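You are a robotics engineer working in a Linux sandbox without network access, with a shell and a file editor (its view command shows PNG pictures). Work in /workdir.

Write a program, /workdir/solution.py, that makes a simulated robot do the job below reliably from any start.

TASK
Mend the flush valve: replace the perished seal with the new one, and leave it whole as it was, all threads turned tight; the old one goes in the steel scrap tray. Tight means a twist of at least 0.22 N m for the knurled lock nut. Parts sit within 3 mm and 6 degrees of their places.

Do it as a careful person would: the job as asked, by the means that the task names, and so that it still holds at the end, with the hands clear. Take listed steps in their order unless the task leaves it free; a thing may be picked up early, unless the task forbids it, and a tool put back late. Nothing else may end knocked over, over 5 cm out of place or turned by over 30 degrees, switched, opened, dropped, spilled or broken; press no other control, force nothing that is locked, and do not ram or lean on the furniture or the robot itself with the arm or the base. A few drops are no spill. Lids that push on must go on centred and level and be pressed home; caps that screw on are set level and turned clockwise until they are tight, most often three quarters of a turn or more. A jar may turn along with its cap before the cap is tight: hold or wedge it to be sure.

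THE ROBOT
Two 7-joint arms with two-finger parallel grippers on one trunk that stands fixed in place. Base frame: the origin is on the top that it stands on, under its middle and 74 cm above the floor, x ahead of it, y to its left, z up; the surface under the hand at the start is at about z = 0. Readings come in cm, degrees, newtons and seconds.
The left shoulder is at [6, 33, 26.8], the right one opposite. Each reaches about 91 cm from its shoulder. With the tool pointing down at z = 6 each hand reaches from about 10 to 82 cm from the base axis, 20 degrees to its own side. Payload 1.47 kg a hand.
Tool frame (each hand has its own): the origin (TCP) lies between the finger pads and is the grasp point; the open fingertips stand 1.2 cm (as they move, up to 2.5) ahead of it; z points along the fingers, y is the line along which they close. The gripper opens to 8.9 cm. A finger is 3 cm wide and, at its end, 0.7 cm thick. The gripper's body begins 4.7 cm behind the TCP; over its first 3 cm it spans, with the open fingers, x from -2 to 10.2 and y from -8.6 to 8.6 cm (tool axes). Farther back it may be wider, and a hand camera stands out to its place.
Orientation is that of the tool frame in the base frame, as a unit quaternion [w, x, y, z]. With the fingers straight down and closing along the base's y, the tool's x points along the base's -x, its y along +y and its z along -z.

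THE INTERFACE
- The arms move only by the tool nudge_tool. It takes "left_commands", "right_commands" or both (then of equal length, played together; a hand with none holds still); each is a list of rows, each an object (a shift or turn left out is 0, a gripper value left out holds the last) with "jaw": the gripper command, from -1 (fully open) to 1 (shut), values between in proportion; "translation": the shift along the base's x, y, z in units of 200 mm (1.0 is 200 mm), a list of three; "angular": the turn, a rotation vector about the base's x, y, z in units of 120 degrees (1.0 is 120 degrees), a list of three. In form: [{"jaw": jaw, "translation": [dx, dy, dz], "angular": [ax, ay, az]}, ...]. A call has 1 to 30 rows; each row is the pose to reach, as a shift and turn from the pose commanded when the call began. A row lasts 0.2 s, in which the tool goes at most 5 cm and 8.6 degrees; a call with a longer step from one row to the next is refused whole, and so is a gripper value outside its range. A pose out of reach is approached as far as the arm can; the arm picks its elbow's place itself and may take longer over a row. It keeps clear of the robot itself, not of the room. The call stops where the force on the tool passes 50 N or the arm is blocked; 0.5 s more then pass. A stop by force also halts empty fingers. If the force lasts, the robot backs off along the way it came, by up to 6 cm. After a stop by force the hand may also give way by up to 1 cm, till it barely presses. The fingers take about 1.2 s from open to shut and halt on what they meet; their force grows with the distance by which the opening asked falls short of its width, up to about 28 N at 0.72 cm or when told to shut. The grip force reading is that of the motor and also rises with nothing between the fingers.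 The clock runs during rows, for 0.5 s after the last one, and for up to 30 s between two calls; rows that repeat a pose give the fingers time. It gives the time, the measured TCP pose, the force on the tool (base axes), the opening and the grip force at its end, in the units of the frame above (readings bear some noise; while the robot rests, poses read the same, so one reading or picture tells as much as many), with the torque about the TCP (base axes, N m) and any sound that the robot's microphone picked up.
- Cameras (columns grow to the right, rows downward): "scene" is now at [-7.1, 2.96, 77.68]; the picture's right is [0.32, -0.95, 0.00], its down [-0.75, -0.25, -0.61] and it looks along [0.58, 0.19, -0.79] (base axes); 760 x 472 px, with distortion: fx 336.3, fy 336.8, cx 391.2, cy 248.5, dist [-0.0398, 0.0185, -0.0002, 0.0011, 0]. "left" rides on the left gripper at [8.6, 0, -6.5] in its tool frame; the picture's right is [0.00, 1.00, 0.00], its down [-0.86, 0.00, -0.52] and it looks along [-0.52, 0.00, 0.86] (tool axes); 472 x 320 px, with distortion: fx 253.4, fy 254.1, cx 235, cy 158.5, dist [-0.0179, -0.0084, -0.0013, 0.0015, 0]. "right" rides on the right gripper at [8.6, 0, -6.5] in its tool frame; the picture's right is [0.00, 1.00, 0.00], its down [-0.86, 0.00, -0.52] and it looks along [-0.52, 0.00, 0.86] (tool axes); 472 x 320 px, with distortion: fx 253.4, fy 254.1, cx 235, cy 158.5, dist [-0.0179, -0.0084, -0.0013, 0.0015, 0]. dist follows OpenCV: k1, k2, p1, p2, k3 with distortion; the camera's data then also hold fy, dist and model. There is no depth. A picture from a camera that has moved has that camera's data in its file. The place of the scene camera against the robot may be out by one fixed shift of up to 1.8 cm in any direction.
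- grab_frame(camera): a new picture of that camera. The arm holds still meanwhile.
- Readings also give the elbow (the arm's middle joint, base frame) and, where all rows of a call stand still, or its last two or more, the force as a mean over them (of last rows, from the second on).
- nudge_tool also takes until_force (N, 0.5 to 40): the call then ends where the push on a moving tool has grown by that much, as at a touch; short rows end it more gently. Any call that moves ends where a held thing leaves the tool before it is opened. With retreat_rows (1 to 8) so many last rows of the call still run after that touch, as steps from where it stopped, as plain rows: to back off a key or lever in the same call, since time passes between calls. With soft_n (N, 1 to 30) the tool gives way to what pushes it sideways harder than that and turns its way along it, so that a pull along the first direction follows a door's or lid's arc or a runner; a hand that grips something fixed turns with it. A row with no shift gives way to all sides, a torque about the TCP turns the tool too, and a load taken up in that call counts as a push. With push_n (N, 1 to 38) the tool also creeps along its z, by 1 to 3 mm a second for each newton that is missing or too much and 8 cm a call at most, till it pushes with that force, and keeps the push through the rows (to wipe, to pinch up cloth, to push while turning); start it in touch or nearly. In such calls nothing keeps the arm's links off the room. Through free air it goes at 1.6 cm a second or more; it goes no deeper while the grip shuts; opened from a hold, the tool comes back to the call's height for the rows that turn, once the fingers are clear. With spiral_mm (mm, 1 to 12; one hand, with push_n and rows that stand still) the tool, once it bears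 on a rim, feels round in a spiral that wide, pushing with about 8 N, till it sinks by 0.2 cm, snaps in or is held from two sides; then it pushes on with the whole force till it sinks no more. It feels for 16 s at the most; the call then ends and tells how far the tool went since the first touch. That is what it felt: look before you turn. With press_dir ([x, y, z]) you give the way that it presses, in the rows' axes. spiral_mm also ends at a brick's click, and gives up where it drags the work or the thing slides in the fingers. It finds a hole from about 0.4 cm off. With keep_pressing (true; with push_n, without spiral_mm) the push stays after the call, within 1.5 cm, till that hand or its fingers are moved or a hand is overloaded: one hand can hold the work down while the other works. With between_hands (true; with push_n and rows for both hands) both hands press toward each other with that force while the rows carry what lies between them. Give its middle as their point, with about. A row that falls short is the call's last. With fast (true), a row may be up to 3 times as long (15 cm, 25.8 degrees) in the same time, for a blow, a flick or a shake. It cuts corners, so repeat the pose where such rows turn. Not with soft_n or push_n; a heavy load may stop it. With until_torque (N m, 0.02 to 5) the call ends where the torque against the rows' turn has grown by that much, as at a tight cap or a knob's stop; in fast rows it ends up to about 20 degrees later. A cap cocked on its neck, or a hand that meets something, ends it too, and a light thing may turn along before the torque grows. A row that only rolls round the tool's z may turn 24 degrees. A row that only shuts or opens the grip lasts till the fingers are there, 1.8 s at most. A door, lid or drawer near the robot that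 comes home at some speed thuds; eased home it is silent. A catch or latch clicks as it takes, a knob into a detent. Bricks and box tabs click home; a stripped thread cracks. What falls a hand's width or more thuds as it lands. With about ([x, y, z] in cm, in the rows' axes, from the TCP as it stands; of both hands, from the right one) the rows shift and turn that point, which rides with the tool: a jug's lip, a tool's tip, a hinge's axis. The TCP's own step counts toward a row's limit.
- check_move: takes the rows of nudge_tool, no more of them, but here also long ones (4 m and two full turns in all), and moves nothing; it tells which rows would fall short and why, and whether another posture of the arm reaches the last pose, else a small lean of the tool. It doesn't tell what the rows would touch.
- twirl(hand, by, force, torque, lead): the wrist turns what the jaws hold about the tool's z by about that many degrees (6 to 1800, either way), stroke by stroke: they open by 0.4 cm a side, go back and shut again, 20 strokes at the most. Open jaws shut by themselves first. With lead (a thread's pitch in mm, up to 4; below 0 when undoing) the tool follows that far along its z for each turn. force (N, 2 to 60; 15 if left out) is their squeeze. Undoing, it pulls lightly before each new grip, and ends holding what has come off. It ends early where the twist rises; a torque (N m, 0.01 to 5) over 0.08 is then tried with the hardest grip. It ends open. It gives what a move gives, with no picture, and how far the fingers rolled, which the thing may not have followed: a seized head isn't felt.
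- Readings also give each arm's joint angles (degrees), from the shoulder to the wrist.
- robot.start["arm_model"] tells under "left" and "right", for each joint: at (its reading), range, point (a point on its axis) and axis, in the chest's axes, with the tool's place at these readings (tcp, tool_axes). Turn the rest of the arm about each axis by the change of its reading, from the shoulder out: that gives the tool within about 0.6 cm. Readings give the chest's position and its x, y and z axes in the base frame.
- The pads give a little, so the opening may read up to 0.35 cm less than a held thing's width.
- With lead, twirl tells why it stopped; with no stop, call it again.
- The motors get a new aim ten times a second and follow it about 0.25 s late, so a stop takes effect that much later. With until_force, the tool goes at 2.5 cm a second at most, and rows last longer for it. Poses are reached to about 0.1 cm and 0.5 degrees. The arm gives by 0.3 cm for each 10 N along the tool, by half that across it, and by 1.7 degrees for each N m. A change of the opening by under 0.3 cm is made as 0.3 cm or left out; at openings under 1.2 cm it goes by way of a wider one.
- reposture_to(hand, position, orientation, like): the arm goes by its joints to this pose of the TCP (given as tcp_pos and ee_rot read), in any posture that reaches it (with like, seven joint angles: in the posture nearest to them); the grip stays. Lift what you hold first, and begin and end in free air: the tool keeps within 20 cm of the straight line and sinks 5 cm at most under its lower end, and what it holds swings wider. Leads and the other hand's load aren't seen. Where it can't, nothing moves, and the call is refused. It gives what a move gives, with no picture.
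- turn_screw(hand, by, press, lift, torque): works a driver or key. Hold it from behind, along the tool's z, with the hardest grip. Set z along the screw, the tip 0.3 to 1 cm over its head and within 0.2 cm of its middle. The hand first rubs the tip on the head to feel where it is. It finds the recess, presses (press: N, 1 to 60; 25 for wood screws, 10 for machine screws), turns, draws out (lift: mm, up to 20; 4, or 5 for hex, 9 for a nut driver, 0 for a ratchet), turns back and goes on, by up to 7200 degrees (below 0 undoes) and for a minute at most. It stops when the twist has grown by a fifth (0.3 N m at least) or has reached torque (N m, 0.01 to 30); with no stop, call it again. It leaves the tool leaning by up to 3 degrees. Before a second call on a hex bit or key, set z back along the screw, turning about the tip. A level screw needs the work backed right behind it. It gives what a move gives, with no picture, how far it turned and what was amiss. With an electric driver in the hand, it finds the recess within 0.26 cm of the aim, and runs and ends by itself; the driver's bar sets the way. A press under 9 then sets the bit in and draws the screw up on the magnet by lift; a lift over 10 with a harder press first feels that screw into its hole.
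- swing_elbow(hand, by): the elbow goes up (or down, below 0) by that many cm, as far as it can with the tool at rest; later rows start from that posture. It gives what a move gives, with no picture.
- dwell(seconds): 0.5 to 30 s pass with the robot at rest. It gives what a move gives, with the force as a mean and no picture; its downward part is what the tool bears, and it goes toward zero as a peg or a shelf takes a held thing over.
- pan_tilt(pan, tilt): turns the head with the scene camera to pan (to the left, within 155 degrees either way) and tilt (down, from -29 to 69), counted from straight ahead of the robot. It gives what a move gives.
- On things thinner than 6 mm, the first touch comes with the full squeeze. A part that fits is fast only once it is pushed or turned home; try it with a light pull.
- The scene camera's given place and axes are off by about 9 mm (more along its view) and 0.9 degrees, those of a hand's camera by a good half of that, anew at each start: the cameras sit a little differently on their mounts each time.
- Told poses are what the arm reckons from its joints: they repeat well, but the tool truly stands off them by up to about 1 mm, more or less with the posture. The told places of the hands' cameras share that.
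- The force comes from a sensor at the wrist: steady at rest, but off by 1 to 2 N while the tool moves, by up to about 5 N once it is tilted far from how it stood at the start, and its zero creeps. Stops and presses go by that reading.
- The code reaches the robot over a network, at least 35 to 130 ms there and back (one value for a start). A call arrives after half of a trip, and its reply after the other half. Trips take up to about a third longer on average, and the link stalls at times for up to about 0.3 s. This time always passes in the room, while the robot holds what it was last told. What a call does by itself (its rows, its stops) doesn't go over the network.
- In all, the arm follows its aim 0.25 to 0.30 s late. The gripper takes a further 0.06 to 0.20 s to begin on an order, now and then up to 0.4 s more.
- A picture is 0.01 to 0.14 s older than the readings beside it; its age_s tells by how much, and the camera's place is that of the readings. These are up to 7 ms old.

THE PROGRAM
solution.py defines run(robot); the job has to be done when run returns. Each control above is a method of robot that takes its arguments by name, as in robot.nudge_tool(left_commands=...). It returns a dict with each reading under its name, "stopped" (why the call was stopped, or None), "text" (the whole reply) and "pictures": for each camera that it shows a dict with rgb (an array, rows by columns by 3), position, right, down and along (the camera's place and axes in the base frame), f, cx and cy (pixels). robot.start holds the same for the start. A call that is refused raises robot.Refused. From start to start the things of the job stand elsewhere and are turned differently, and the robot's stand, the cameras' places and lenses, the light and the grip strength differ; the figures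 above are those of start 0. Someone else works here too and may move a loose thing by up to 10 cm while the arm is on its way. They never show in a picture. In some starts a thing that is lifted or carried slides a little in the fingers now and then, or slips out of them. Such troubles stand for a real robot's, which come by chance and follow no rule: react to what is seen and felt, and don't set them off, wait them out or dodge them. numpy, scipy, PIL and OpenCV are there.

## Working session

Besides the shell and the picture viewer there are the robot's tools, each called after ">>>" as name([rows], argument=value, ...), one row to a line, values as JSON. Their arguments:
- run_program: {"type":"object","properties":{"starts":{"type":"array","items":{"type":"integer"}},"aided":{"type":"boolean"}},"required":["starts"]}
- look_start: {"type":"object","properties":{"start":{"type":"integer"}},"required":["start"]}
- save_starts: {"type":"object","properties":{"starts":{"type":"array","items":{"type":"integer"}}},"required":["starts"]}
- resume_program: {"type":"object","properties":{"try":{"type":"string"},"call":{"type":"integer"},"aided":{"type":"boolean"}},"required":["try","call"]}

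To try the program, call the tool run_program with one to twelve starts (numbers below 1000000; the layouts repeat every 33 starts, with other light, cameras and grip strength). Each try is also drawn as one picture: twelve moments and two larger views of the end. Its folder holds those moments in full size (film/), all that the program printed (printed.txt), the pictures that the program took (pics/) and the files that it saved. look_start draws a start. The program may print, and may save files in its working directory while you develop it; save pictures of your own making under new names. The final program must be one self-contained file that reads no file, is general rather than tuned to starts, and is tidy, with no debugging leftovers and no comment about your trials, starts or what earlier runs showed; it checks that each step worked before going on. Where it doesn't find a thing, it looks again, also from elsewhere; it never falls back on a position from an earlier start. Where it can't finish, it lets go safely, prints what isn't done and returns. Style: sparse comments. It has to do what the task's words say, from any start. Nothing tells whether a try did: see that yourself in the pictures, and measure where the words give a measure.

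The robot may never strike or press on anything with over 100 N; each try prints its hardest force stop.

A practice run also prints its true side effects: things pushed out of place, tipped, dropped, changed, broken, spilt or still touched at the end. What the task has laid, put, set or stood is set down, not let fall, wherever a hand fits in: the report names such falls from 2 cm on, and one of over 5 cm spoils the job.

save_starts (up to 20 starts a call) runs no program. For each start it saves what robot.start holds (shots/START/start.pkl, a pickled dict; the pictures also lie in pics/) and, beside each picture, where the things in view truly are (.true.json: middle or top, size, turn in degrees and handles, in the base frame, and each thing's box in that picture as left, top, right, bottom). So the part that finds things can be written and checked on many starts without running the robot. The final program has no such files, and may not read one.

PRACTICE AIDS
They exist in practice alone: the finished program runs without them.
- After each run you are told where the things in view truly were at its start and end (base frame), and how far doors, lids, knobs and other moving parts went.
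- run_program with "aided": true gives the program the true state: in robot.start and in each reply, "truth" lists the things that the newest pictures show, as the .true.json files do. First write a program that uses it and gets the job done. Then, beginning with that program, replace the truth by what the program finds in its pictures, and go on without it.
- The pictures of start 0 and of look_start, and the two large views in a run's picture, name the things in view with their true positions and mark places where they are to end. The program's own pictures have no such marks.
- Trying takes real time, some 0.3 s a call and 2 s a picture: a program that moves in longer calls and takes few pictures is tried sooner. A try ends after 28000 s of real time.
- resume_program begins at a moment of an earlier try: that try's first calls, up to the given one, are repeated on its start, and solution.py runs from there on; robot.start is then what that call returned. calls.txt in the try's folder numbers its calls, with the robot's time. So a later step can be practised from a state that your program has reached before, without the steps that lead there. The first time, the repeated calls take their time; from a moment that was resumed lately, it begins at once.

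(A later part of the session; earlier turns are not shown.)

```bash
cd /workdir; cat src/c_vision.py src/d_room.py
```

```text
# Parts as stacked cylinders (radius, bottom, top, colour), at their heights in the whole valve.
BASE = [(4.65, 0.0, 1.2, "grey"), (2.1, 1.2, 3.2, None), (0.42, 3.2, 16.1, None)]
OLD_SEAL = [(2.35, 3.2, 3.7, "plain")]
NEW_SEAL = [(2.35, 3.2, 3.7, "red")]
TUBE = [(2.2, 3.7, 4.2, None), (2.15, 4.2, 7.8, "blue"), (1.2, 7.8, 12.7, "pale")]
HOUSING = [(2.9, 1.2, 5.5, None), (2.9, 5.5, 13.35, "pale"), (1.3, 13.35, 14.4, "pale")]
NUT = [(1.67, 14.4, 16.0, "dark")]
TRAY = (6.5, 5.5, 2.8)


def standing(shape, z=0.0):
    drop = min(c[1] for c in shape) - z
    return [(r, z0 - drop, z1 - drop, colour) for r, z0, z1, colour in shape]


def cast(shape, eye, rays, shrink=0.0):
    """Distance (in ray lengths) to the first cylinder hit, and that cylinder's index or -1."""
    a = rays[..., 0] ** 2 + rays[..., 1] ** 2 + 1e-9
    b = (eye[..., 0] * rays[..., 0] + eye[..., 1] * rays[..., 1]) / a
    c = b * b - (eye[..., 0] ** 2 + eye[..., 1] ** 2) / a
    rise = np.where(np.abs(rays[..., 2]) < 1e-6, 1e-6, rays[..., 2])
    nearest, index = np.full(a.shape, np.inf), np.full(a.shape, -1)
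    for i, (r, z0, z1, _) in enumerate(shape):
        half = np.sqrt(np.maximum(c + (r - shrink) ** 2 / a, 0))
        t0, t1 = (z0 + shrink - eye[..., 2]) / rise, (z1 - shrink - eye[..., 2]) / rise
        enter = np.maximum(-b - half, np.minimum(t0, t1))
        hit = (enter < np.minimum(-b + half, np.maximum(t0, t1))) & (enter < nearest)
        nearest, index = np.where(hit, enter, nearest), np.where(hit, i, index)
    return nearest, index


def ring(radius, z, count):
    a = (np.arange(count) + 0.5) * 2 * np.pi / count
    return np.column_stack([radius * np.cos(a), radius * np.sin(a), np.full(count, z)])


def grid_around(centre, reach, step):
    line = np.arange(-round(reach / step), round(reach / step) + 1) * step
    shifts = np.stack(np.meshgrid(line, line), -1).reshape(-1, 2)
    return np.asarray(centre)[:2] + shifts[norm(shifts) <= reach + 1e-6]


class Palette:
    """A camera's colours, scaled so that grey things have yellowness 0 and the table top has 1."""

    def __init__(self):
        self.samples = np.zeros((0, 3))
        self.grey, self.wood = np.array([5.0, 0.0]), np.array([35.0, 0.08])
        self.tint, self.level = np.array([0.0, 0.0, 0.7]), 130.0

    def learn(self, image):
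        if len(self.samples) > 40000:
            return
        pixels = image[3::6, 3::6].reshape(-1, 3)
        r, g, b = pixels.T
        usable = (g > 40) & (pixels.max(1) < 245) & (np.abs(r - g - 0.7 * (g - b)) < 22) & (g - b > -0.25 * g)
        self.samples = np.vstack([self.samples, pixels[usable]])
        r, g, b = self.samples.T
        terms, yellow = np.column_stack([np.ones(len(g)), g]), g - b
        if len(g) < 300:
            return
        grey, wood = (np.array([v, 0.0]) for v in np.percentile(yellow, [20, 97]))
        for width in (25, 20, 12, 8, 6):
            is_wood = yellow > terms @ (grey + wood) / 2
            near = np.abs(yellow - np.where(is_wood, terms @ wood, terms @ grey)) < width
            if min((near & is_wood).sum(), (near & ~is_wood).sum()) < 60:
                return
            grey, wood = (self.fit_line(g[near & side], yellow[near & side]) for side in (~is_wood, is_wood))
        level = np.median(g[near & is_wood])
        if (wood - grey) @ [1, level] > 17:
            self.grey, self.wood, self.level = grey, wood, level
            self.tint = np.linalg.lstsq(np.column_stack([terms, yellow])[near], (r - g)[near], rcond=None)[0]

    @staticmethod
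    def fit_line(x, y):
        slope = np.cov(x, y)[0, 1] / (x.var() + 150)
        return np.array([y.mean() - slope * x.mean(), slope])

    def classes(self, image):
        r, g, b = np.moveaxis(image, -1, 0)
        grey = self.grey[0] + self.grey[1] * g
        gap = np.maximum(self.wood[0] + self.wood[1] * g - grey, 15)
        yellow = (g - b - grey) / gap
        red = (r - g - self.tint[0] - self.tint[1] * g - self.tint[2] * (g - b)) / gap
        wood = (yellow > 0.62) & (red < 0.25)
        light = g / (np.median(g[wood]) if wood.mean() > 0.03 else self.level)
        plain = (np.abs(red) < 0.45) & (yellow > -0.75) & (yellow < 0.72)
        return {"wood": wood & (light > 0.25), "red": (red > 0.8) & (yellow > -0.3), "blue": yellow < -0.6,
                "dark": plain & (light < 0.55), "grey": plain & (yellow < 0.5), "pale": plain & (light > 0.5),
                "plain": plain}


class View:
    """A picture with its camera model; mount holds the camera's measured shift and turn on its bracket."""

    def __init__(self, picture, palette, mount, spheres=(), hulls=()):
        self.picture, self.mount = picture, mount
        self.told = np.array([picture["right"], picture["down"], picture["along"]], float)
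        self.image = cv2.GaussianBlur(picture["rgb"].astype(np.float32), (0, 0), 0.8)
        palette.learn(self.image)
        self.classes = palette.classes(self.image)
        self.robot = np.full(self.image.shape[:2], 1e4, np.float32)
        eye = self.eye()
        for *centre, radius in sorted(map(tuple, spheres), key=lambda s: -norm(s[:3] - eye)):
            ray = centre - eye
            u = np.cross(ray, [0.1, 0.2, 1.0])
            v = np.cross(ray, u)
            self.cover(centre + ring(radius, 0, 12)[:, :2] @ [u / norm(u), v / norm(v)], norm(ray))
        for corners in hulls:
            self.cover(corners, 0.0)

    def cover(self, points, distance):
        uv = self.project(points)
        uv = uv[uv[:, 0] > -1e4]
        if len(uv) > 2:
            cv2.fillConvexPoly(self.robot, cv2.convexHull(uv.astype(np.int32)), float(distance))

    def eye(self, mount=None):
        return self.picture["position"] + (self.mount if mount is None else mount)[:3] @ self.told

    def project(self, points, mount=None):
        mount, pic = self.mount if mount is None else mount, self.picture
        local = (points - self.eye(mount)) @ (turn(mount[3:]) @ self.told).T
        depth = np.maximum(local[..., 2], 1e-3)
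        x, y = local[..., 0] / depth, local[..., 1] / depth
        k1, k2, p1, p2, k3 = pic.get("dist", np.zeros(5))
        r2 = np.minimum(x * x + y * y, 4.0)
        gain = 1 + r2 * (k1 + r2 * (k2 + r2 * k3))
        uv = np.stack([pic["f"] * (x * gain + 2 * p1 * x * y + p2 * (r2 + 2 * x * x)) + pic["cx"],
                       pic.get("fy", pic["f"]) * (y * gain + 2 * p2 * x * y + p1 * (r2 + 2 * y * y)) + pic["cy"]], -1)
        uv[r2 >= 4.0] = -1e4
        return uv

    def pixels(self, points):
        """Index of each point's pixel, and whether the point is in the picture and not behind the robot."""
        u, v = np.moveaxis(np.rint(self.project(points)).astype(int), -1, 0)
        rows, columns = self.robot.shape
        index = v.clip(0, rows - 1), u.clip(0, columns - 1)
        inside = (u == index[1]) & (v == index[0])
        return index, inside & (self.robot[index] > norm(points - self.eye()))

    def colour_score(self, groups, index, seen):
        score, count = 0.0, 0
        for colour, member in groups:
            counted = member & seen
            total = member.sum(-1)
            doubt = 0.25 * (total - counted.sum(-1))
            hits = (self.classes[colour][index] & counted).sum(-1)
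            share = (hits + 0.3 * doubt) / (counted.sum(-1) + doubt + 1e-6)
            score, count = score + np.log(share + 0.02) * (total > 2), count + (total > 2)
        return np.exp(score / np.maximum(count, 1))

    def find(self, shape, places, z=0.0):
        """Score from 0 to 1 for the shape standing at each place, by its colours and the table around it."""
        eye, scores = self.eye(), np.zeros(len(places))
        bases = np.column_stack([places, np.full(len(places), z)])
        r, z0, z1, key = max((c for c in shape if c[3] and c[0] > 1.5), key=lambda c: c[2])
        index, seen = self.pixels(bases[:, None] + ring(0.75 * r, z1, 8))
        hits = (self.classes[key][index] & seen).sum(1)
        halo = self.pixels(bases[:, None] + ring(max(c[0] for c in shape) + 1.5, shape[0][1], 8))[0]
        chosen = np.flatnonzero((hits >= 3) & (self.classes["wood"][halo].sum(1) >= 2))
        if not len(chosen):
            return scores
        bases = bases[chosen]
        margin = max(0.5, 2.5 * np.median(norm(bases - eye)) / self.picture["f"])
        pattern = []
        for r, z0, z1, colour in shape:
            if colour:
                pattern += [ring(0.55 * r, z1, 8), ring(0.8 * r, z1, 16), ring(r + margin, z0, 16)]
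                pattern += [ring(k, h, 10) for h in np.arange(z1, z0, -2.0) for k in (0.7 * r, r + margin)]
        points = bases[:, None] + np.vstack(pattern)
        origin, rays = (eye - bases)[:, None], points - eye
        label = cast(shape, origin, rays)[1]
        outside = cast(shape, origin, rays, -0.6 * margin)[1] < 0
        index, seen = self.pixels(points)
        groups = [(colour, np.isin(label, [i for i, c in enumerate(shape) if c[3] == colour]))
                  for colour in {c[3] for c in shape if c[3]}]
        seen &= ~outside | (self.robot[index] >= 1e4)
        scores[chosen] = self.colour_score(groups + [("wood", outside)], index, seen)
        return scores

    def find_tray(self, places):
        """Best score, middle and turn of the steel tray among the places."""
        a, b, height = TRAY
        bases = np.column_stack([places, np.full(len(places), height)])
        index, seen = self.pixels(bases[:, None] + ring(3.5, 0, 8))
        halo = self.pixels(bases[:, None] + ring(11, 0, 12))[0]
        bases = bases[((self.classes["plain"][index] & seen).sum(1) >= 6) & (self.classes["wood"][halo].sum(1) >= 4)]
        if not len(bases):
            return 0.0, None, 0.0
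        square = ring(1, 0, 40)
        square /= np.abs(square).max(1, keepdims=True)
        yaws, scores = np.arange(0, 180, 10), []
        for yaw in yaws:
            inner, rim, outer = (square * [a + m, b + m, 0] @ turn(yaw * UP).T for m in (-3.0, -0.7, 0.9))
            facing = ((self.eye() - bases[:, None] - outer) * outer).sum(-1) > 0
            points = np.concatenate([bases[:, None] + np.vstack([inner[::2], rim]),
                                     bases[:, None] + outer - height * facing[..., None] * UP], 1)
            outside = np.broadcast_to(np.arange(100) >= 60, points.shape[:2])
            scores.append(self.colour_score([("plain", ~outside), ("wood", outside)], *self.pixels(points)))
        scores = np.array(scores)
        best = scores.max(0)
        top = best.argmax()
        plateau = (best > best[top] - 0.02) & (norm(bases - bases[top]) < 3)
        return best[top] ** 2, bases[plateau, :2].mean(0), float(yaws[scores[:, top].argmax()])

    def outline(self, shape, base):
        """Visible rims and flanks of the shape, as points from its base with their normals in the picture."""
        eye = self.eye() - base
        points, tangents = [], []
        for r, z0, z1, colour in shape:
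            for z in (z0, z1):
                if not any(c[0] == r and z in c[1:3] and c[1:3] != (z0, z1) for c in shape):
                    points.append(ring(r, z, 16 + int(16 * r)))
                    tangents.append(np.cross(UP, points[-1]) / r)
            for side in (-1, 1):
                a = np.arctan2(eye[1], eye[0]) + side * np.arccos(min(1, r / norm(eye[:2])))
                points.append(np.array([at([r * np.cos(a), r * np.sin(a)], z) for z in np.arange(z0 + 0.2, z1, 0.4)]))
                tangents.append(np.tile(UP, (len(points[-1]), 1)))
        points, tangents = np.vstack(points), np.vstack(tangents)
        keep = (cast(shape, eye, points - eye, 0.02)[0] > 1) & self.pixels(base + points)[1]
        points, tangents = points[keep], tangents[keep]
        along = self.project(base + points + 0.05 * tangents) - self.project(base + points)
        return points, along[:, ::-1] * [1, -1] / (norm(along)[:, None] + 1e-9)

    def contrast(self, uv, normals):
        ahead, behind = (cv2.remap(self.image, (uv + k * normals).astype(np.float32), None, cv2.INTER_LINEAR,
                                   borderMode=cv2.BORDER_REPLICATE) for k in (0.8, -0.8))
        step = ahead - behind
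        mean = step.mean(-1, keepdims=True)
        return norm(mean + 2.5 * (step - mean)) / ((ahead + behind).mean(-1) / 2 + 60)

    def snap(self, shape, base, reach):
        """The place within reach where the shape's outline lies best on the picture's edges, and how well."""
        for span, step in ((reach, 0.08), (0.08, 0.02)):
            points, normals = self.outline(shape, base)
            if len(points) < 20:
                return base, 0.0
            trials = np.array([at(xy, base[2]) for xy in grid_around(base, span, step)])
            scores = np.tanh(self.contrast(self.project(trials[:, None] + points), normals) / 0.15).mean(1)
            base = trials[scores.argmax()]
        return base, scores.max()

    def edges(self, shape, base, reach):
        """Outline points with the nearest strong edge of each, and a weight."""
        points, normals = self.outline(shape, base)
        uv, shifts = self.project(base + points), np.arange(-reach, reach + 0.01, 0.2)
        contrast = self.contrast(uv[:, None] + shifts[:, None] * normals[:, None], normals[:, None])
        peak = (contrast * (1 - 0.3 * (shifts / reach) ** 2)).argmax(1)
        weight = np.tanh(contrast.max(1) / 0.12) * (peak > 0) * (peak < len(shifts) - 1)
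        return points, uv + shifts[peak, None] * normals, normals, weight


def calibrate(views, shape, place):
    """Fits the shape's place and the mount of the one camera that took all the views."""
    mount = views[0].mount
    for round_number, reach in enumerate((2.5, 2.5, 2.0, 1.5)):
        if round_number == 0:
            found = [v.edges(shape, v.snap(shape, at(place, 0), 1.5)[0], reach) for v in views]
        else:
            found = [v.edges(shape, at(place, 0), reach) for v in views]

        def misfit(x):
            gaps = [w * ((v.project(at(x, 0) + points, x[2:]) - uv) * normals).sum(1)
                    for v, (points, uv, normals, w) in zip(views, found)]
            gaps = np.concatenate(gaps)
            return np.concatenate([gaps / (1 + gaps ** 2 / 0.5) ** 0.25, 3.0 * x[2:]])

        fit = optimize.least_squares(misfit, np.concatenate([place, mount]), max_nfev=20)
        place, mount[:] = fit.x[:2], fit.x[2:]
    return place, float(np.sqrt(np.mean(fit.fun ** 2)))


class Thing:
    def __init__(self, name, shape, place=None):
        self.name, self.shape, self.place = name, shape, place

    @property
    def top(self):
        return max(c[2] for c in self.shape)

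    @property
    def bottom(self):
        return min(c[1] for c in self.shape)

    @property
    def radius(self):
        return max(c[0] for c in self.shape)

    def gap(self, spheres):
        out = norm(spheres[..., :2] - self.place)
        gaps = [np.hypot(np.maximum(out - r, 0), np.maximum(spheres[..., 2] - z1, 0)) for r, _, z1, _ in self.shape]
        return np.min(gaps, 0) - spheres[..., 3]


class Part(Thing):
    """A piece of the valve. It is gripped with the TCP hold above its underside and behind short of its axis."""

    def __init__(self, name, seated, width, hold, behind=0.0, pitch=90.0):
        super().__init__(name, standing(seated))
        self.seated, self.seat = seated, min(c[1] for c in seated)
        self.width, self.hold, self.behind, self.pitch = width, hold, behind, pitch
        self.spread = width + (1.3 if behind else 2.0)
        self.azimuth = None

    def in_tool(self, points):
        return (points - [-self.behind, 0, self.hold]) @ hand_axes(0.0, self.pitch)

    def spheres(self):
        rows = [(z, r) for r, z0, z1, _ in standing(self.seated) for z in np.arange(min(z0 + r / 2, z1), z1 + 0.01, 2.5)]
        heights, radii = np.array(rows).T
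        return np.column_stack([self.in_tool(heights[:, None] * UP), radii + 0.2])

    def hulls(self):
        return [self.in_tool(np.vstack([ring(r + 0.25, z0 - 0.2, 12), ring(r + 0.25, z1 + 0.2, 12)]))
                for r, z0, z1, _ in standing(self.seated)]


def disc(radius):
    line = np.arange(-int(radius), int(radius) + 1)
    return np.hypot(*np.meshgrid(line, line)) <= radius


class Room:
    """The table's outline, and a height map of all on it that the hand cameras haven't seen to be bare top."""

    CELL, LAYERS = 1.5, 19

    def __init__(self):
        self.cells = np.stack(np.meshgrid(np.arange(-81, 120, self.CELL), np.arange(-120, 120, self.CELL),
                                          indexing="ij"), -1)
        self.wood = np.zeros(self.cells.shape[:2], bool)
        self.looked = np.zeros_like(self.wood)
        self.known = np.zeros_like(self.wood)
        self.empty = np.zeros(self.wood.shape + (self.LAYERS,), bool)
        self.centre, self.sides, self.half = np.zeros(2), np.eye(2), np.array([30.0, 45.0])
        self.distance = None

    def floor_points(self, mask):
        return np.column_stack([self.cells[mask], np.zeros(mask.sum())])

    def outline(self, views):
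        everywhere = np.ones_like(self.wood)
        for view in views:
            index, seen = view.pixels(self.floor_points(everywhere))
            self.wood |= (view.classes["wood"][index] & seen).reshape(self.wood.shape)
        labels, count = ndimage.label(ndimage.binary_dilation(ndimage.binary_opening(self.wood, disc(2)), disc(3)))
        near = np.bincount(labels[norm(self.cells) < 45], minlength=count + 1)[1:]
        if not near.any():
            raise Failed("the table top can't be seen")
        top = self.wood & (labels == near.argmax() + 1)
        centre, size, angle = cv2.minAreaRect(self.cells[top].astype(np.float32))
        self.centre, self.half, self.sides = np.array(centre), np.array(size) / 2, turn(angle * UP)[:2, :2]

    def beyond(self, points):
        return (np.abs((points[..., :2] - self.centre) @ self.sides) - self.half).max(-1)

    def carve(self, view):
        todo = (self.beyond(self.cells) < 4) & ~self.empty.all(-1)
        points = self.floor_points(todo)[:, None] + np.arange(self.LAYERS)[:, None] * self.CELL * UP
        index, seen = view.pixels(points)
        rays = view.eye() - points
        seen &= rays[..., 2] > 0.5 * norm(rays)
        wood = cv2.morphologyEx(view.classes["wood"].astype(np.uint8), cv2.MORPH_OPEN, np.ones((5, 5), np.uint8))
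        self.empty[todo] |= seen & (wood[index] > 0)
        self.looked[todo] |= seen[:, 0] & (rays[:, 0, 2] > 0.7 * norm(rays[:, 0]))

    def explain(self, place, radius):
        self.known |= norm(self.cells - place[:2]) < radius

    def unclear(self):
        return (self.beyond(self.cells) < -2) & ~self.empty[..., 0] & ~self.known

    def settle(self):
        unclear = self.unclear()
        solid = unclear & ndimage.binary_dilation(ndimage.binary_opening(unclear, disc(1.5)), disc(1.5))
        solid |= ndimage.binary_closing(solid, disc(2)) & ~self.known
        layers = np.where(self.empty.all(-1), 0, self.LAYERS - np.argmin(self.empty[..., ::-1], -1))
        self.height = layers * solid
        self.distance = self.CELL * (ndimage.distance_transform_edt(
            np.arange(self.LAYERS + 8) >= self.height[..., None]).astype(np.float32) - 0.5)
        self.bare = self.CELL * ndimage.distance_transform_edt(self.empty[..., 0] & ~solid)

    def gap(self, spheres):
        index = (spheres[..., :3] - at(self.cells[0, 0], self.CELL / 2)) / self.CELL
        above = self.CELL * np.maximum(index[..., 2] - self.distance.shape[2] + 1, 0)
        return ndimage.map_coordinates(self.distance, np.moveaxis(index, -1, 0), order=1, mode="nearest") \
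            + above - spheres[..., 3]
```

```bash
cd /workdir; cat src/e_rig.py src/f_survey.py
```

```text
def sphere_gap(a, b):
    """Least gap from any sphere of a (..., m, 4) to any of b (..., n, 4)."""
    square = (a[..., :3] ** 2).sum(-1)[..., None] + (b[..., :3] ** 2).sum(-1)[..., None, :] \
        - 2 * a[..., :3] @ np.swapaxes(b[..., :3], -1, -2)
    return (np.sqrt(np.maximum(square, 0)) - a[..., 3, None] - b[..., None, :, 3]).min((-1, -2))


def heading(azimuth):
    a = np.radians(azimuth)
    return np.stack([np.cos(a), np.sin(a), 0 * a], -1)


class Way:
    """A checked run of hand poses at one azimuth, with the postures that the arm will take."""

    def __init__(self, azimuth, postures, cost):
        self.azimuth, self.postures, self.cost = azimuth, postures, cost


class Rig:
    """Readings, pictures, straight moves and planned travel of both arms."""

    def __init__(self, robot):
        self.robot, self.state = robot, dict(robot.start)
        self.arms = {hand: Kinematics(robot.start, hand) for hand in HANDS}
        self.palettes = {camera: Palette() for camera in HANDS + ("scene",)}
        self.mounts = {camera: np.zeros(6) for camera in self.palettes}
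        self.room, self.things = Room(), []
        self.hand, self.load = "left", None
        self.random = np.random.default_rng(0)

    def call(self, control, **arguments):
        reply = getattr(self.robot, control)(**arguments)
        self.state.update(reply)
        return reply

    def read(self, name, hand=None):
        return np.array(self.state[f"{hand or self.hand}_{name}"], float)

    def position(self, hand=None):
        return self.read("tcp_pos", hand)

    def axes(self, hand=None):
        return from_quat(self.read("ee_rot", hand))

    def posture(self, hand=None):
        return self.read("joint angles", hand)

    def opening(self, hand=None):
        return float(self.read("opening", hand))

    def push(self):
        return self.read("force")[2]

    def body(self, hand):
        return self.arms[hand].spheres(self.posture(hand), self.opening(hand))

    def other(self):
        return HANDS[1 - HANDS.index(self.hand)]

    def view(self, camera, picture):
        spheres = [MAST[:-2]] + [self.body(hand)[:len(LINKS) if hand == camera else None] for hand in HANDS]
        hulls = []
        if camera != "scene":
            hulls = finger_hulls(self.opening(camera))
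            if self.load and camera == self.hand:
                hulls += self.load.hulls()
            hulls = [self.position(camera) + hull @ self.axes(camera).T for hull in hulls]
        return View(picture, self.palettes[camera], self.mounts[camera], np.vstack(spheres), hulls)

    def look(self, camera=None):
        camera = camera or self.hand
        return self.view(camera, self.call("grab_frame", camera=camera)["pictures"][camera])

    def rows(self, rows, **options):
        """Plays (shift, turn, opening or None) rows; tells whether the call was stopped."""
        commands = []
        for shift, rotation, width in rows:
            commands.append({"translation": (np.ones(3) * shift / 20).tolist(),
                             "angular": (np.ones(3) * rotation / 120).tolist()})
            if width is not None:
                commands[-1]["jaw"] = float(np.clip(1 - 2 * width / 8.9, -1, 1))
        return bool(self.call("nudge_tool", **{self.hand + "_commands": commands}, **options)["stopped"])

    def grip(self, width):
        self.rows([(0, 0, width)])

    def move(self, position, axes=None, width=None, step=4.0, **options):
        shift = position - self.position()
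        rotation = np.zeros(3) if axes is None else turn_between(self.axes(), axes)
        count = int(np.clip(np.ceil(max(norm(shift) / step, norm(rotation) / 8.0)), 1, 30))
        return self.rows([(shift * k / count, rotation * k / count, width) for k in range(1, count + 1)], **options)

    def clearance(self, q, opening, skip=(), alone=False):
        """For each posture the least room to spare, and how far the arm stands out over the table's edge."""
        arm = self.arms[self.hand]
        spheres = arm.spheres(q, opening)
        moving, outer = spheres[..., 5:, :], spheres[..., 17:, :]
        lowest = (moving[..., :-4, 2] - moving[..., :-4, 3]).min(-1)
        if self.load:
            p, r = arm.pose(q)
            held = self.load.spheres()
            centres = p[..., None, :] + held[:, :3] @ np.swapaxes(r, -1, -2)
            held = np.concatenate([centres, np.broadcast_to(held[:, 3:], centres.shape[:-1] + (1,))], -1)
            moving, outer = np.concatenate([moving, held], -2), np.concatenate([outer, held], -2)
        overhang = (self.room.beyond(moving) + moving[..., 3]).max(-1)
        gaps = [8 * lowest, 28 - overhang, self.room.gap(moving).min(-1) - 1.0,
                np.minimum(q - arm.low, arm.high - q).min(-1) - 4,
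                sphere_gap(moving, MAST) - 1.2, sphere_gap(outer, spheres[..., :9, :]) - 0.8,
                sphere_gap(moving, self.body(self.other())[:5 if alone else None]) - 3.0]
        gaps += [thing.gap(moving).min(-1) - 0.8 for thing in self.things if thing not in skip]
        return np.min(gaps, 0), overhang

    def reach(self, points, axes):
        """Postures for the poses, with the elbow upright and swung to either side: (pose numbers, postures)."""
        arm = self.arms[self.hand]
        wrist = points - 24.7 * axes[..., 2] - arm.shoulder
        seeds = np.tile([0.0, -10, 0, 110, 0, 80, 0], (len(points), 1))
        seeds[:, 0] = arm.side * np.degrees(np.arctan2(wrist[:, 1], wrist[:, 0]))
        seeds[:, 6] = turn_between(np.swapaxes(axes, 1, 2), np.swapaxes(arm.pose(seeds)[1], 1, 2))[:, 2] * arm.side
        upright = arm.solve(seeds, points, axes, 14, swivel=0.0)[0]
        swung = np.vstack([upright + [-s, 0, s, 0, 0, 0, 0] for s in (0, -35, 35)])
        q, good = arm.solve(swung, np.tile(points, (3, 1)), np.tile(axes, (3, 1, 1)), 12)
        q[:, 6] = wrap(q[:, 6])
        return np.flatnonzero(good) % len(points), q[good]

    def ways(self, keys, azimuths, opening, skip=(), alone=False):
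        """Ways through keys of (point, distance behind it, pitch), cheapest first."""
        arm, azimuths = self.arms[self.hand], np.asarray(azimuths, float)
        keys = np.array([[*point, behind, pitch] for point, behind, pitch in keys])
        steps = [keys[0]]
        for a, b in zip(keys, keys[1:]):
            count = int(np.ceil(max(norm(b[:4] - a[:4]) / 4.5, abs(b[4] - a[4]) / 12, 1)))
            steps += list(np.linspace(a, b, count + 1)[1:])
        index, q = self.reach(steps[0][:3] - steps[0][3] * heading(azimuths), hand_axes(azimuths, steps[0][4]))
        if not len(index):
            return []
        azimuths, postures, good = azimuths[index], [q], np.ones(len(q), bool)
        for step in steps[1:]:
            q, reached = arm.solve(q, step[:3] - step[3] * heading(azimuths), hand_axes(azimuths, step[4]), 6)
            good &= reached & (np.abs(q - postures[-1]).max(1) < 35) & (q[:, 3] > 25)
            postures.append(q)
        postures = np.stack(postures, 1)
        gap, overhang = self.clearance(postures, opening, skip, alone)
        cost = 6 * (4 - np.minimum(gap.min(1), 4)) + 0.25 * np.maximum(overhang.max(1) - 8, 0) \
            + np.abs(postures[:, 0] - self.posture()).max(1) / 50 + np.abs(postures[:, 0, 2]) / 20
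        return [Way(azimuths[i], postures[i], cost[i]) for i in np.argsort(cost) if good[i] and gap[i].min() > 0]

    def roll_room(self, q, sign, opening, skip, alone=False):
        """How far the hand can roll about the vertical from posture q."""
        arm, postures = self.arms[self.hand], [q[None]]
        p, r = arm.pose(q)
        while len(postures) < 35:
            q, reached = arm.solve(postures[-1], p[None], (turn(sign * 10.0 * len(postures) * UP) @ r)[None], 5)
            if not reached[0] or abs(q[0, 6]) > 171:
                break
            postures.append(q)
        gap = self.clearance(np.vstack(postures), opening, skip, alone)[0]
        return 10.0 * (np.argmax(np.append(gap < min(0, gap[0] - 0.05), True)) - 1)

    def route(self, goal):
        arm, start, opening = self.arms[self.hand], self.posture(), self.opening()
        ends = np.array([start, goal])
        needed = min(self.clearance(ends, opening)[0].min() - 0.1, 1.5)
        points, axes = arm.pose(ends)

        def passable(route):
            for a, b in zip([start] + route, route):
                line = np.linspace(a, b, int(np.abs(b - a).max() / 3) + 2)
                p, r = arm.pose(line)
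                if p[:, 2].min() < min(p[0, 2], p[-1, 2]) - 3 or r[:, 2, 2].max() > -0.5:
                    return False
                if self.clearance(line, opening)[0].min() < needed:
                    return False
            return True

        if passable([goal]):
            return [goal]
        routes, raised = [], ends
        for z in (18, 26, 34, 42, 50):
            lifted, good = arm.solve(raised, np.maximum(points, [-1e3, -1e3, z]), axes, 15)
            raised = np.where(good[:, None], lifted, raised)
            routes += [[raised[0], goal], [raised[1], goal], [raised[0], raised[1], goal]]
        for base in routes[2::3] * 20:
            via = base[0] + self.random.uniform(0.2, 0.8) * (base[1] - base[0]) \
                + self.random.normal(0, [20, 18, 20, 18, 12, 12, 50])
            routes += [[via, goal], [base[0], via, base[1], goal]]
        routes.sort(key=lambda r: np.abs(np.diff([start] + r, axis=0)).max(1).sum() + 35 * len(r))
        return next((r for r in routes if passable(r)), None)

    def travel(self, goal):
        """Goes to a posture by the joints; tells whether it got there."""
        arm, route = self.arms[self.hand], self.route(goal)
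        if route is None:
            return False
        while route:
            start = self.posture()
            p = arm.pose(np.linspace(start, route[0], 9))[0]
            if norm(p - np.linspace(p[0], p[-1], 9)).max() > 17:
                route.insert(0, (start + route[0]) / 2)
                continue
            q = route.pop(0)
            if np.abs(q - start).max() < 0.5:
                continue
            p, r = arm.pose(q)
            try:
                reply = self.call("reposture_to", hand=self.hand, position=p.tolist(), orientation=to_quat(r),
                                  like=q.tolist())
            except self.robot.Refused:
                return False
            self.check_load()
            if reply["stopped"] or norm(self.position() - p) > 1.0:
                return False
        return True

    def enter(self, ways):
        for way in ways[:6]:
            if self.travel(way.postures[0]):
                return way
        return None

    def check_load(self):
        if self.load and self.opening() < self.load.width - 0.7:
            raise Lost(f"the {self.load.name} slipped out of the fingers")


AROUND = np.arange(0.0, 360.0, 15.0)
SURE = 0.82


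class Survey(Rig):
    """Finds the valve, the new seal and the tray, and maps what stands around them."""

    def __init__(self, robot):
        super().__init__(robot)
        self.valve = Thing("valve", BASE + HOUSING + NUT)
        self.spare = Part("new seal", NEW_SEAL, 4.68, 1.67, 0.8, 50.0)
        self.spare.shape = standing(NEW_SEAL, 2.0)
        self.tray = Thing("scrap tray", [(np.hypot(*TRAY[:2]), 0.0, TRAY[2], None)])
        self.tray_yaw = 0.0
        self.belief = {self.valve: 0.0, self.spare: 0.0, self.tray: 0.0}

    def table_places(self, step):
        places = grid_around(self.room.centre, norm(self.room.half), step)
        return places[self.room.beyond(places) < 0]

    def spot(self, view, close):
        """Notes the things that a picture shows; a hand camera's word counts for more than the scene camera's."""
        for thing in self.belief:
            if self.belief[thing] > (1.9 if close else 0.93):
                continue
            places = self.table_places(1.0 if thing is self.tray else 0.5)
            if self.belief[thing] > 0.9:
                places = places[norm(places - thing.place) < 12]
            yaw = self.tray_yaw
            if thing is self.tray:
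                score, place, yaw = view.find_tray(places)
            else:
                scores = view.find(thing.shape, places)
                score, place = scores.max(), places[scores.argmax()]
            belief = score + (close and score > SURE)
            if score > 0.5 and belief > self.belief[thing]:
                thing.place, self.belief[thing], self.tray_yaw = place, belief, yaw

    def chart(self):
        self.room.known[:] = False
        for x, y, _, r in np.vstack([MAST[:4]] + [self.body(hand)[:2] for hand in HANDS]):
            self.room.explain(np.array([x, y]), r + 1.5)
        for thing, belief in self.belief.items():
            if belief > 1:
                self.room.explain(thing.place, thing.radius + 1.0)
        self.room.settle()

    def raise_hands(self):
        for self.hand in HANDS:
            p = self.position()
            if p[2] < 35:
                self.move(at(p, 36.0))

    def high_postures(self, pitch, azimuths):
        shoulder = self.arms[self.hand].shoulder
        places = np.vstack([shoulder[:2] + ring(r, 0, n)[:, :2] for r, n in ((24, 12), (38, 16), (52, 20))])
        places = places[self.room.beyond(places) < -3]
        points = np.repeat(np.column_stack([places, np.full(len(places), 38.0)]), len(azimuths), 0)
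        q = self.reach(points, hand_axes(np.tile(azimuths, len(places)), pitch))[1]
        return q[(np.abs(q[:, 2]) < 3) & (np.abs(q[:, 0]) < 150)]

    def lookouts(self, postures, points, weights):
        """(worth, posture) for this hand: how much of the wanted table its camera would see from there."""
        arm = self.arms[self.hand]
        gap, overhang = self.clearance(postures, self.opening())
        limit = max(self.clearance(self.posture(), self.opening())[1], 12)
        bodies, found = np.vstack([MAST, self.body(self.other())]), []
        for q in postures[(gap > 1.5) & (overhang <= limit)]:
            p, r = arm.pose(q)
            eye = p + r @ [8.6, 0, -6.5]
            rays = (points - eye) / norm(points - eye)[:, None]
            across, down, along = (rays @ r @ [[0, -0.86, -0.52], [1, 0, 0], [0, -0.52, 0.86]]).T
            seen = (np.abs(across) < 0.85 * along) & (down > -0.58 * along) & (down < 0.2 * along) & (rays[:, 2] < -0.74)
            spheres = np.vstack([bodies, arm.spheres(q, 8.9)[:len(LINKS)]])
            ahead = rays[seen] @ (spheres[:, :3] - eye).T
            hidden = (ahead > 0) & (((spheres[:, :3] - eye) ** 2).sum(1) - ahead ** 2 < (spheres[:, 3] + 0.5) ** 2)
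            seconds = 3 + np.abs(q - self.posture()).max() / 50
            area = weights[seen][~hidden.any(1)].sum()
            found.append((area / seconds, area, self.hand, q))
        return found

    def wanted(self):
        """Table cells worth a look, and the worth of each in square centimetres."""
        room = self.room
        unseen = room.unclear() & ~room.looked
        weight = np.full(unseen.shape, 0.0 if min(self.belief.values()) > SURE else 1.0) * ~room.wood
        for thing, belief in self.belief.items():
            if belief > 0:
                distance = norm(room.cells - thing.place)
                weight += (distance < (24 if thing is self.tray else 33)) * (belief > SURE) + 3.0 * (distance < 7) * (belief < 1)
        unseen[1::2], unseen[:, 1::2] = False, False
        unseen &= weight > 0
        return room.floor_points(unseen), weight[unseen] * (2 * room.CELL) ** 2

    def survey(self):
        views = [(camera, self.view(camera, picture)) for camera, picture in self.robot.start["pictures"].items()]
        self.raise_hands()
        pan = self.state["head pan, tilt"][0]
        for pan in np.array([110, 0, -110]) * (1 if pan > 0 else -1):
            self.call("pan_tilt", pan=float(pan), tilt=58.0 if pan else 48.0)
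            views.append(("scene", self.look("scene")))
        self.room.outline([view for camera, view in views if camera == "scene"])
        for camera, view in views:
            self.spot(view, camera != "scene")
            if camera != "scene":
                self.room.carve(view)
        postures = {}
        for self.hand in HANDS:
            postures[self.hand] = self.high_postures(102.0, AROUND[::4])
        for attempt in range(16):
            self.chart()
            missing = [thing.name for thing, belief in self.belief.items() if belief < SURE]
            points, weights = self.wanted()
            options = []
            for self.hand in HANDS:
                options += [o for o in self.lookouts(postures[self.hand], points, weights) if o[1] > 70]
            if not options and missing:
                self.room.looked[:] = False
                continue
            for _, _, self.hand, q in sorted(options, key=lambda o: -o[0])[:8]:
                postures[self.hand] = postures[self.hand][np.abs(postures[self.hand] - q).max(1) > 1]
                if self.travel(q):
                    view = self.look()
                    self.spot(view, True)
                    self.room.carve(view)
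                    break
            else:
                break
        missing = [thing.name for thing, belief in self.belief.items() if belief < SURE]
        if missing:
            raise Failed("not found: " + ", ".join(missing))
        self.chart()
```

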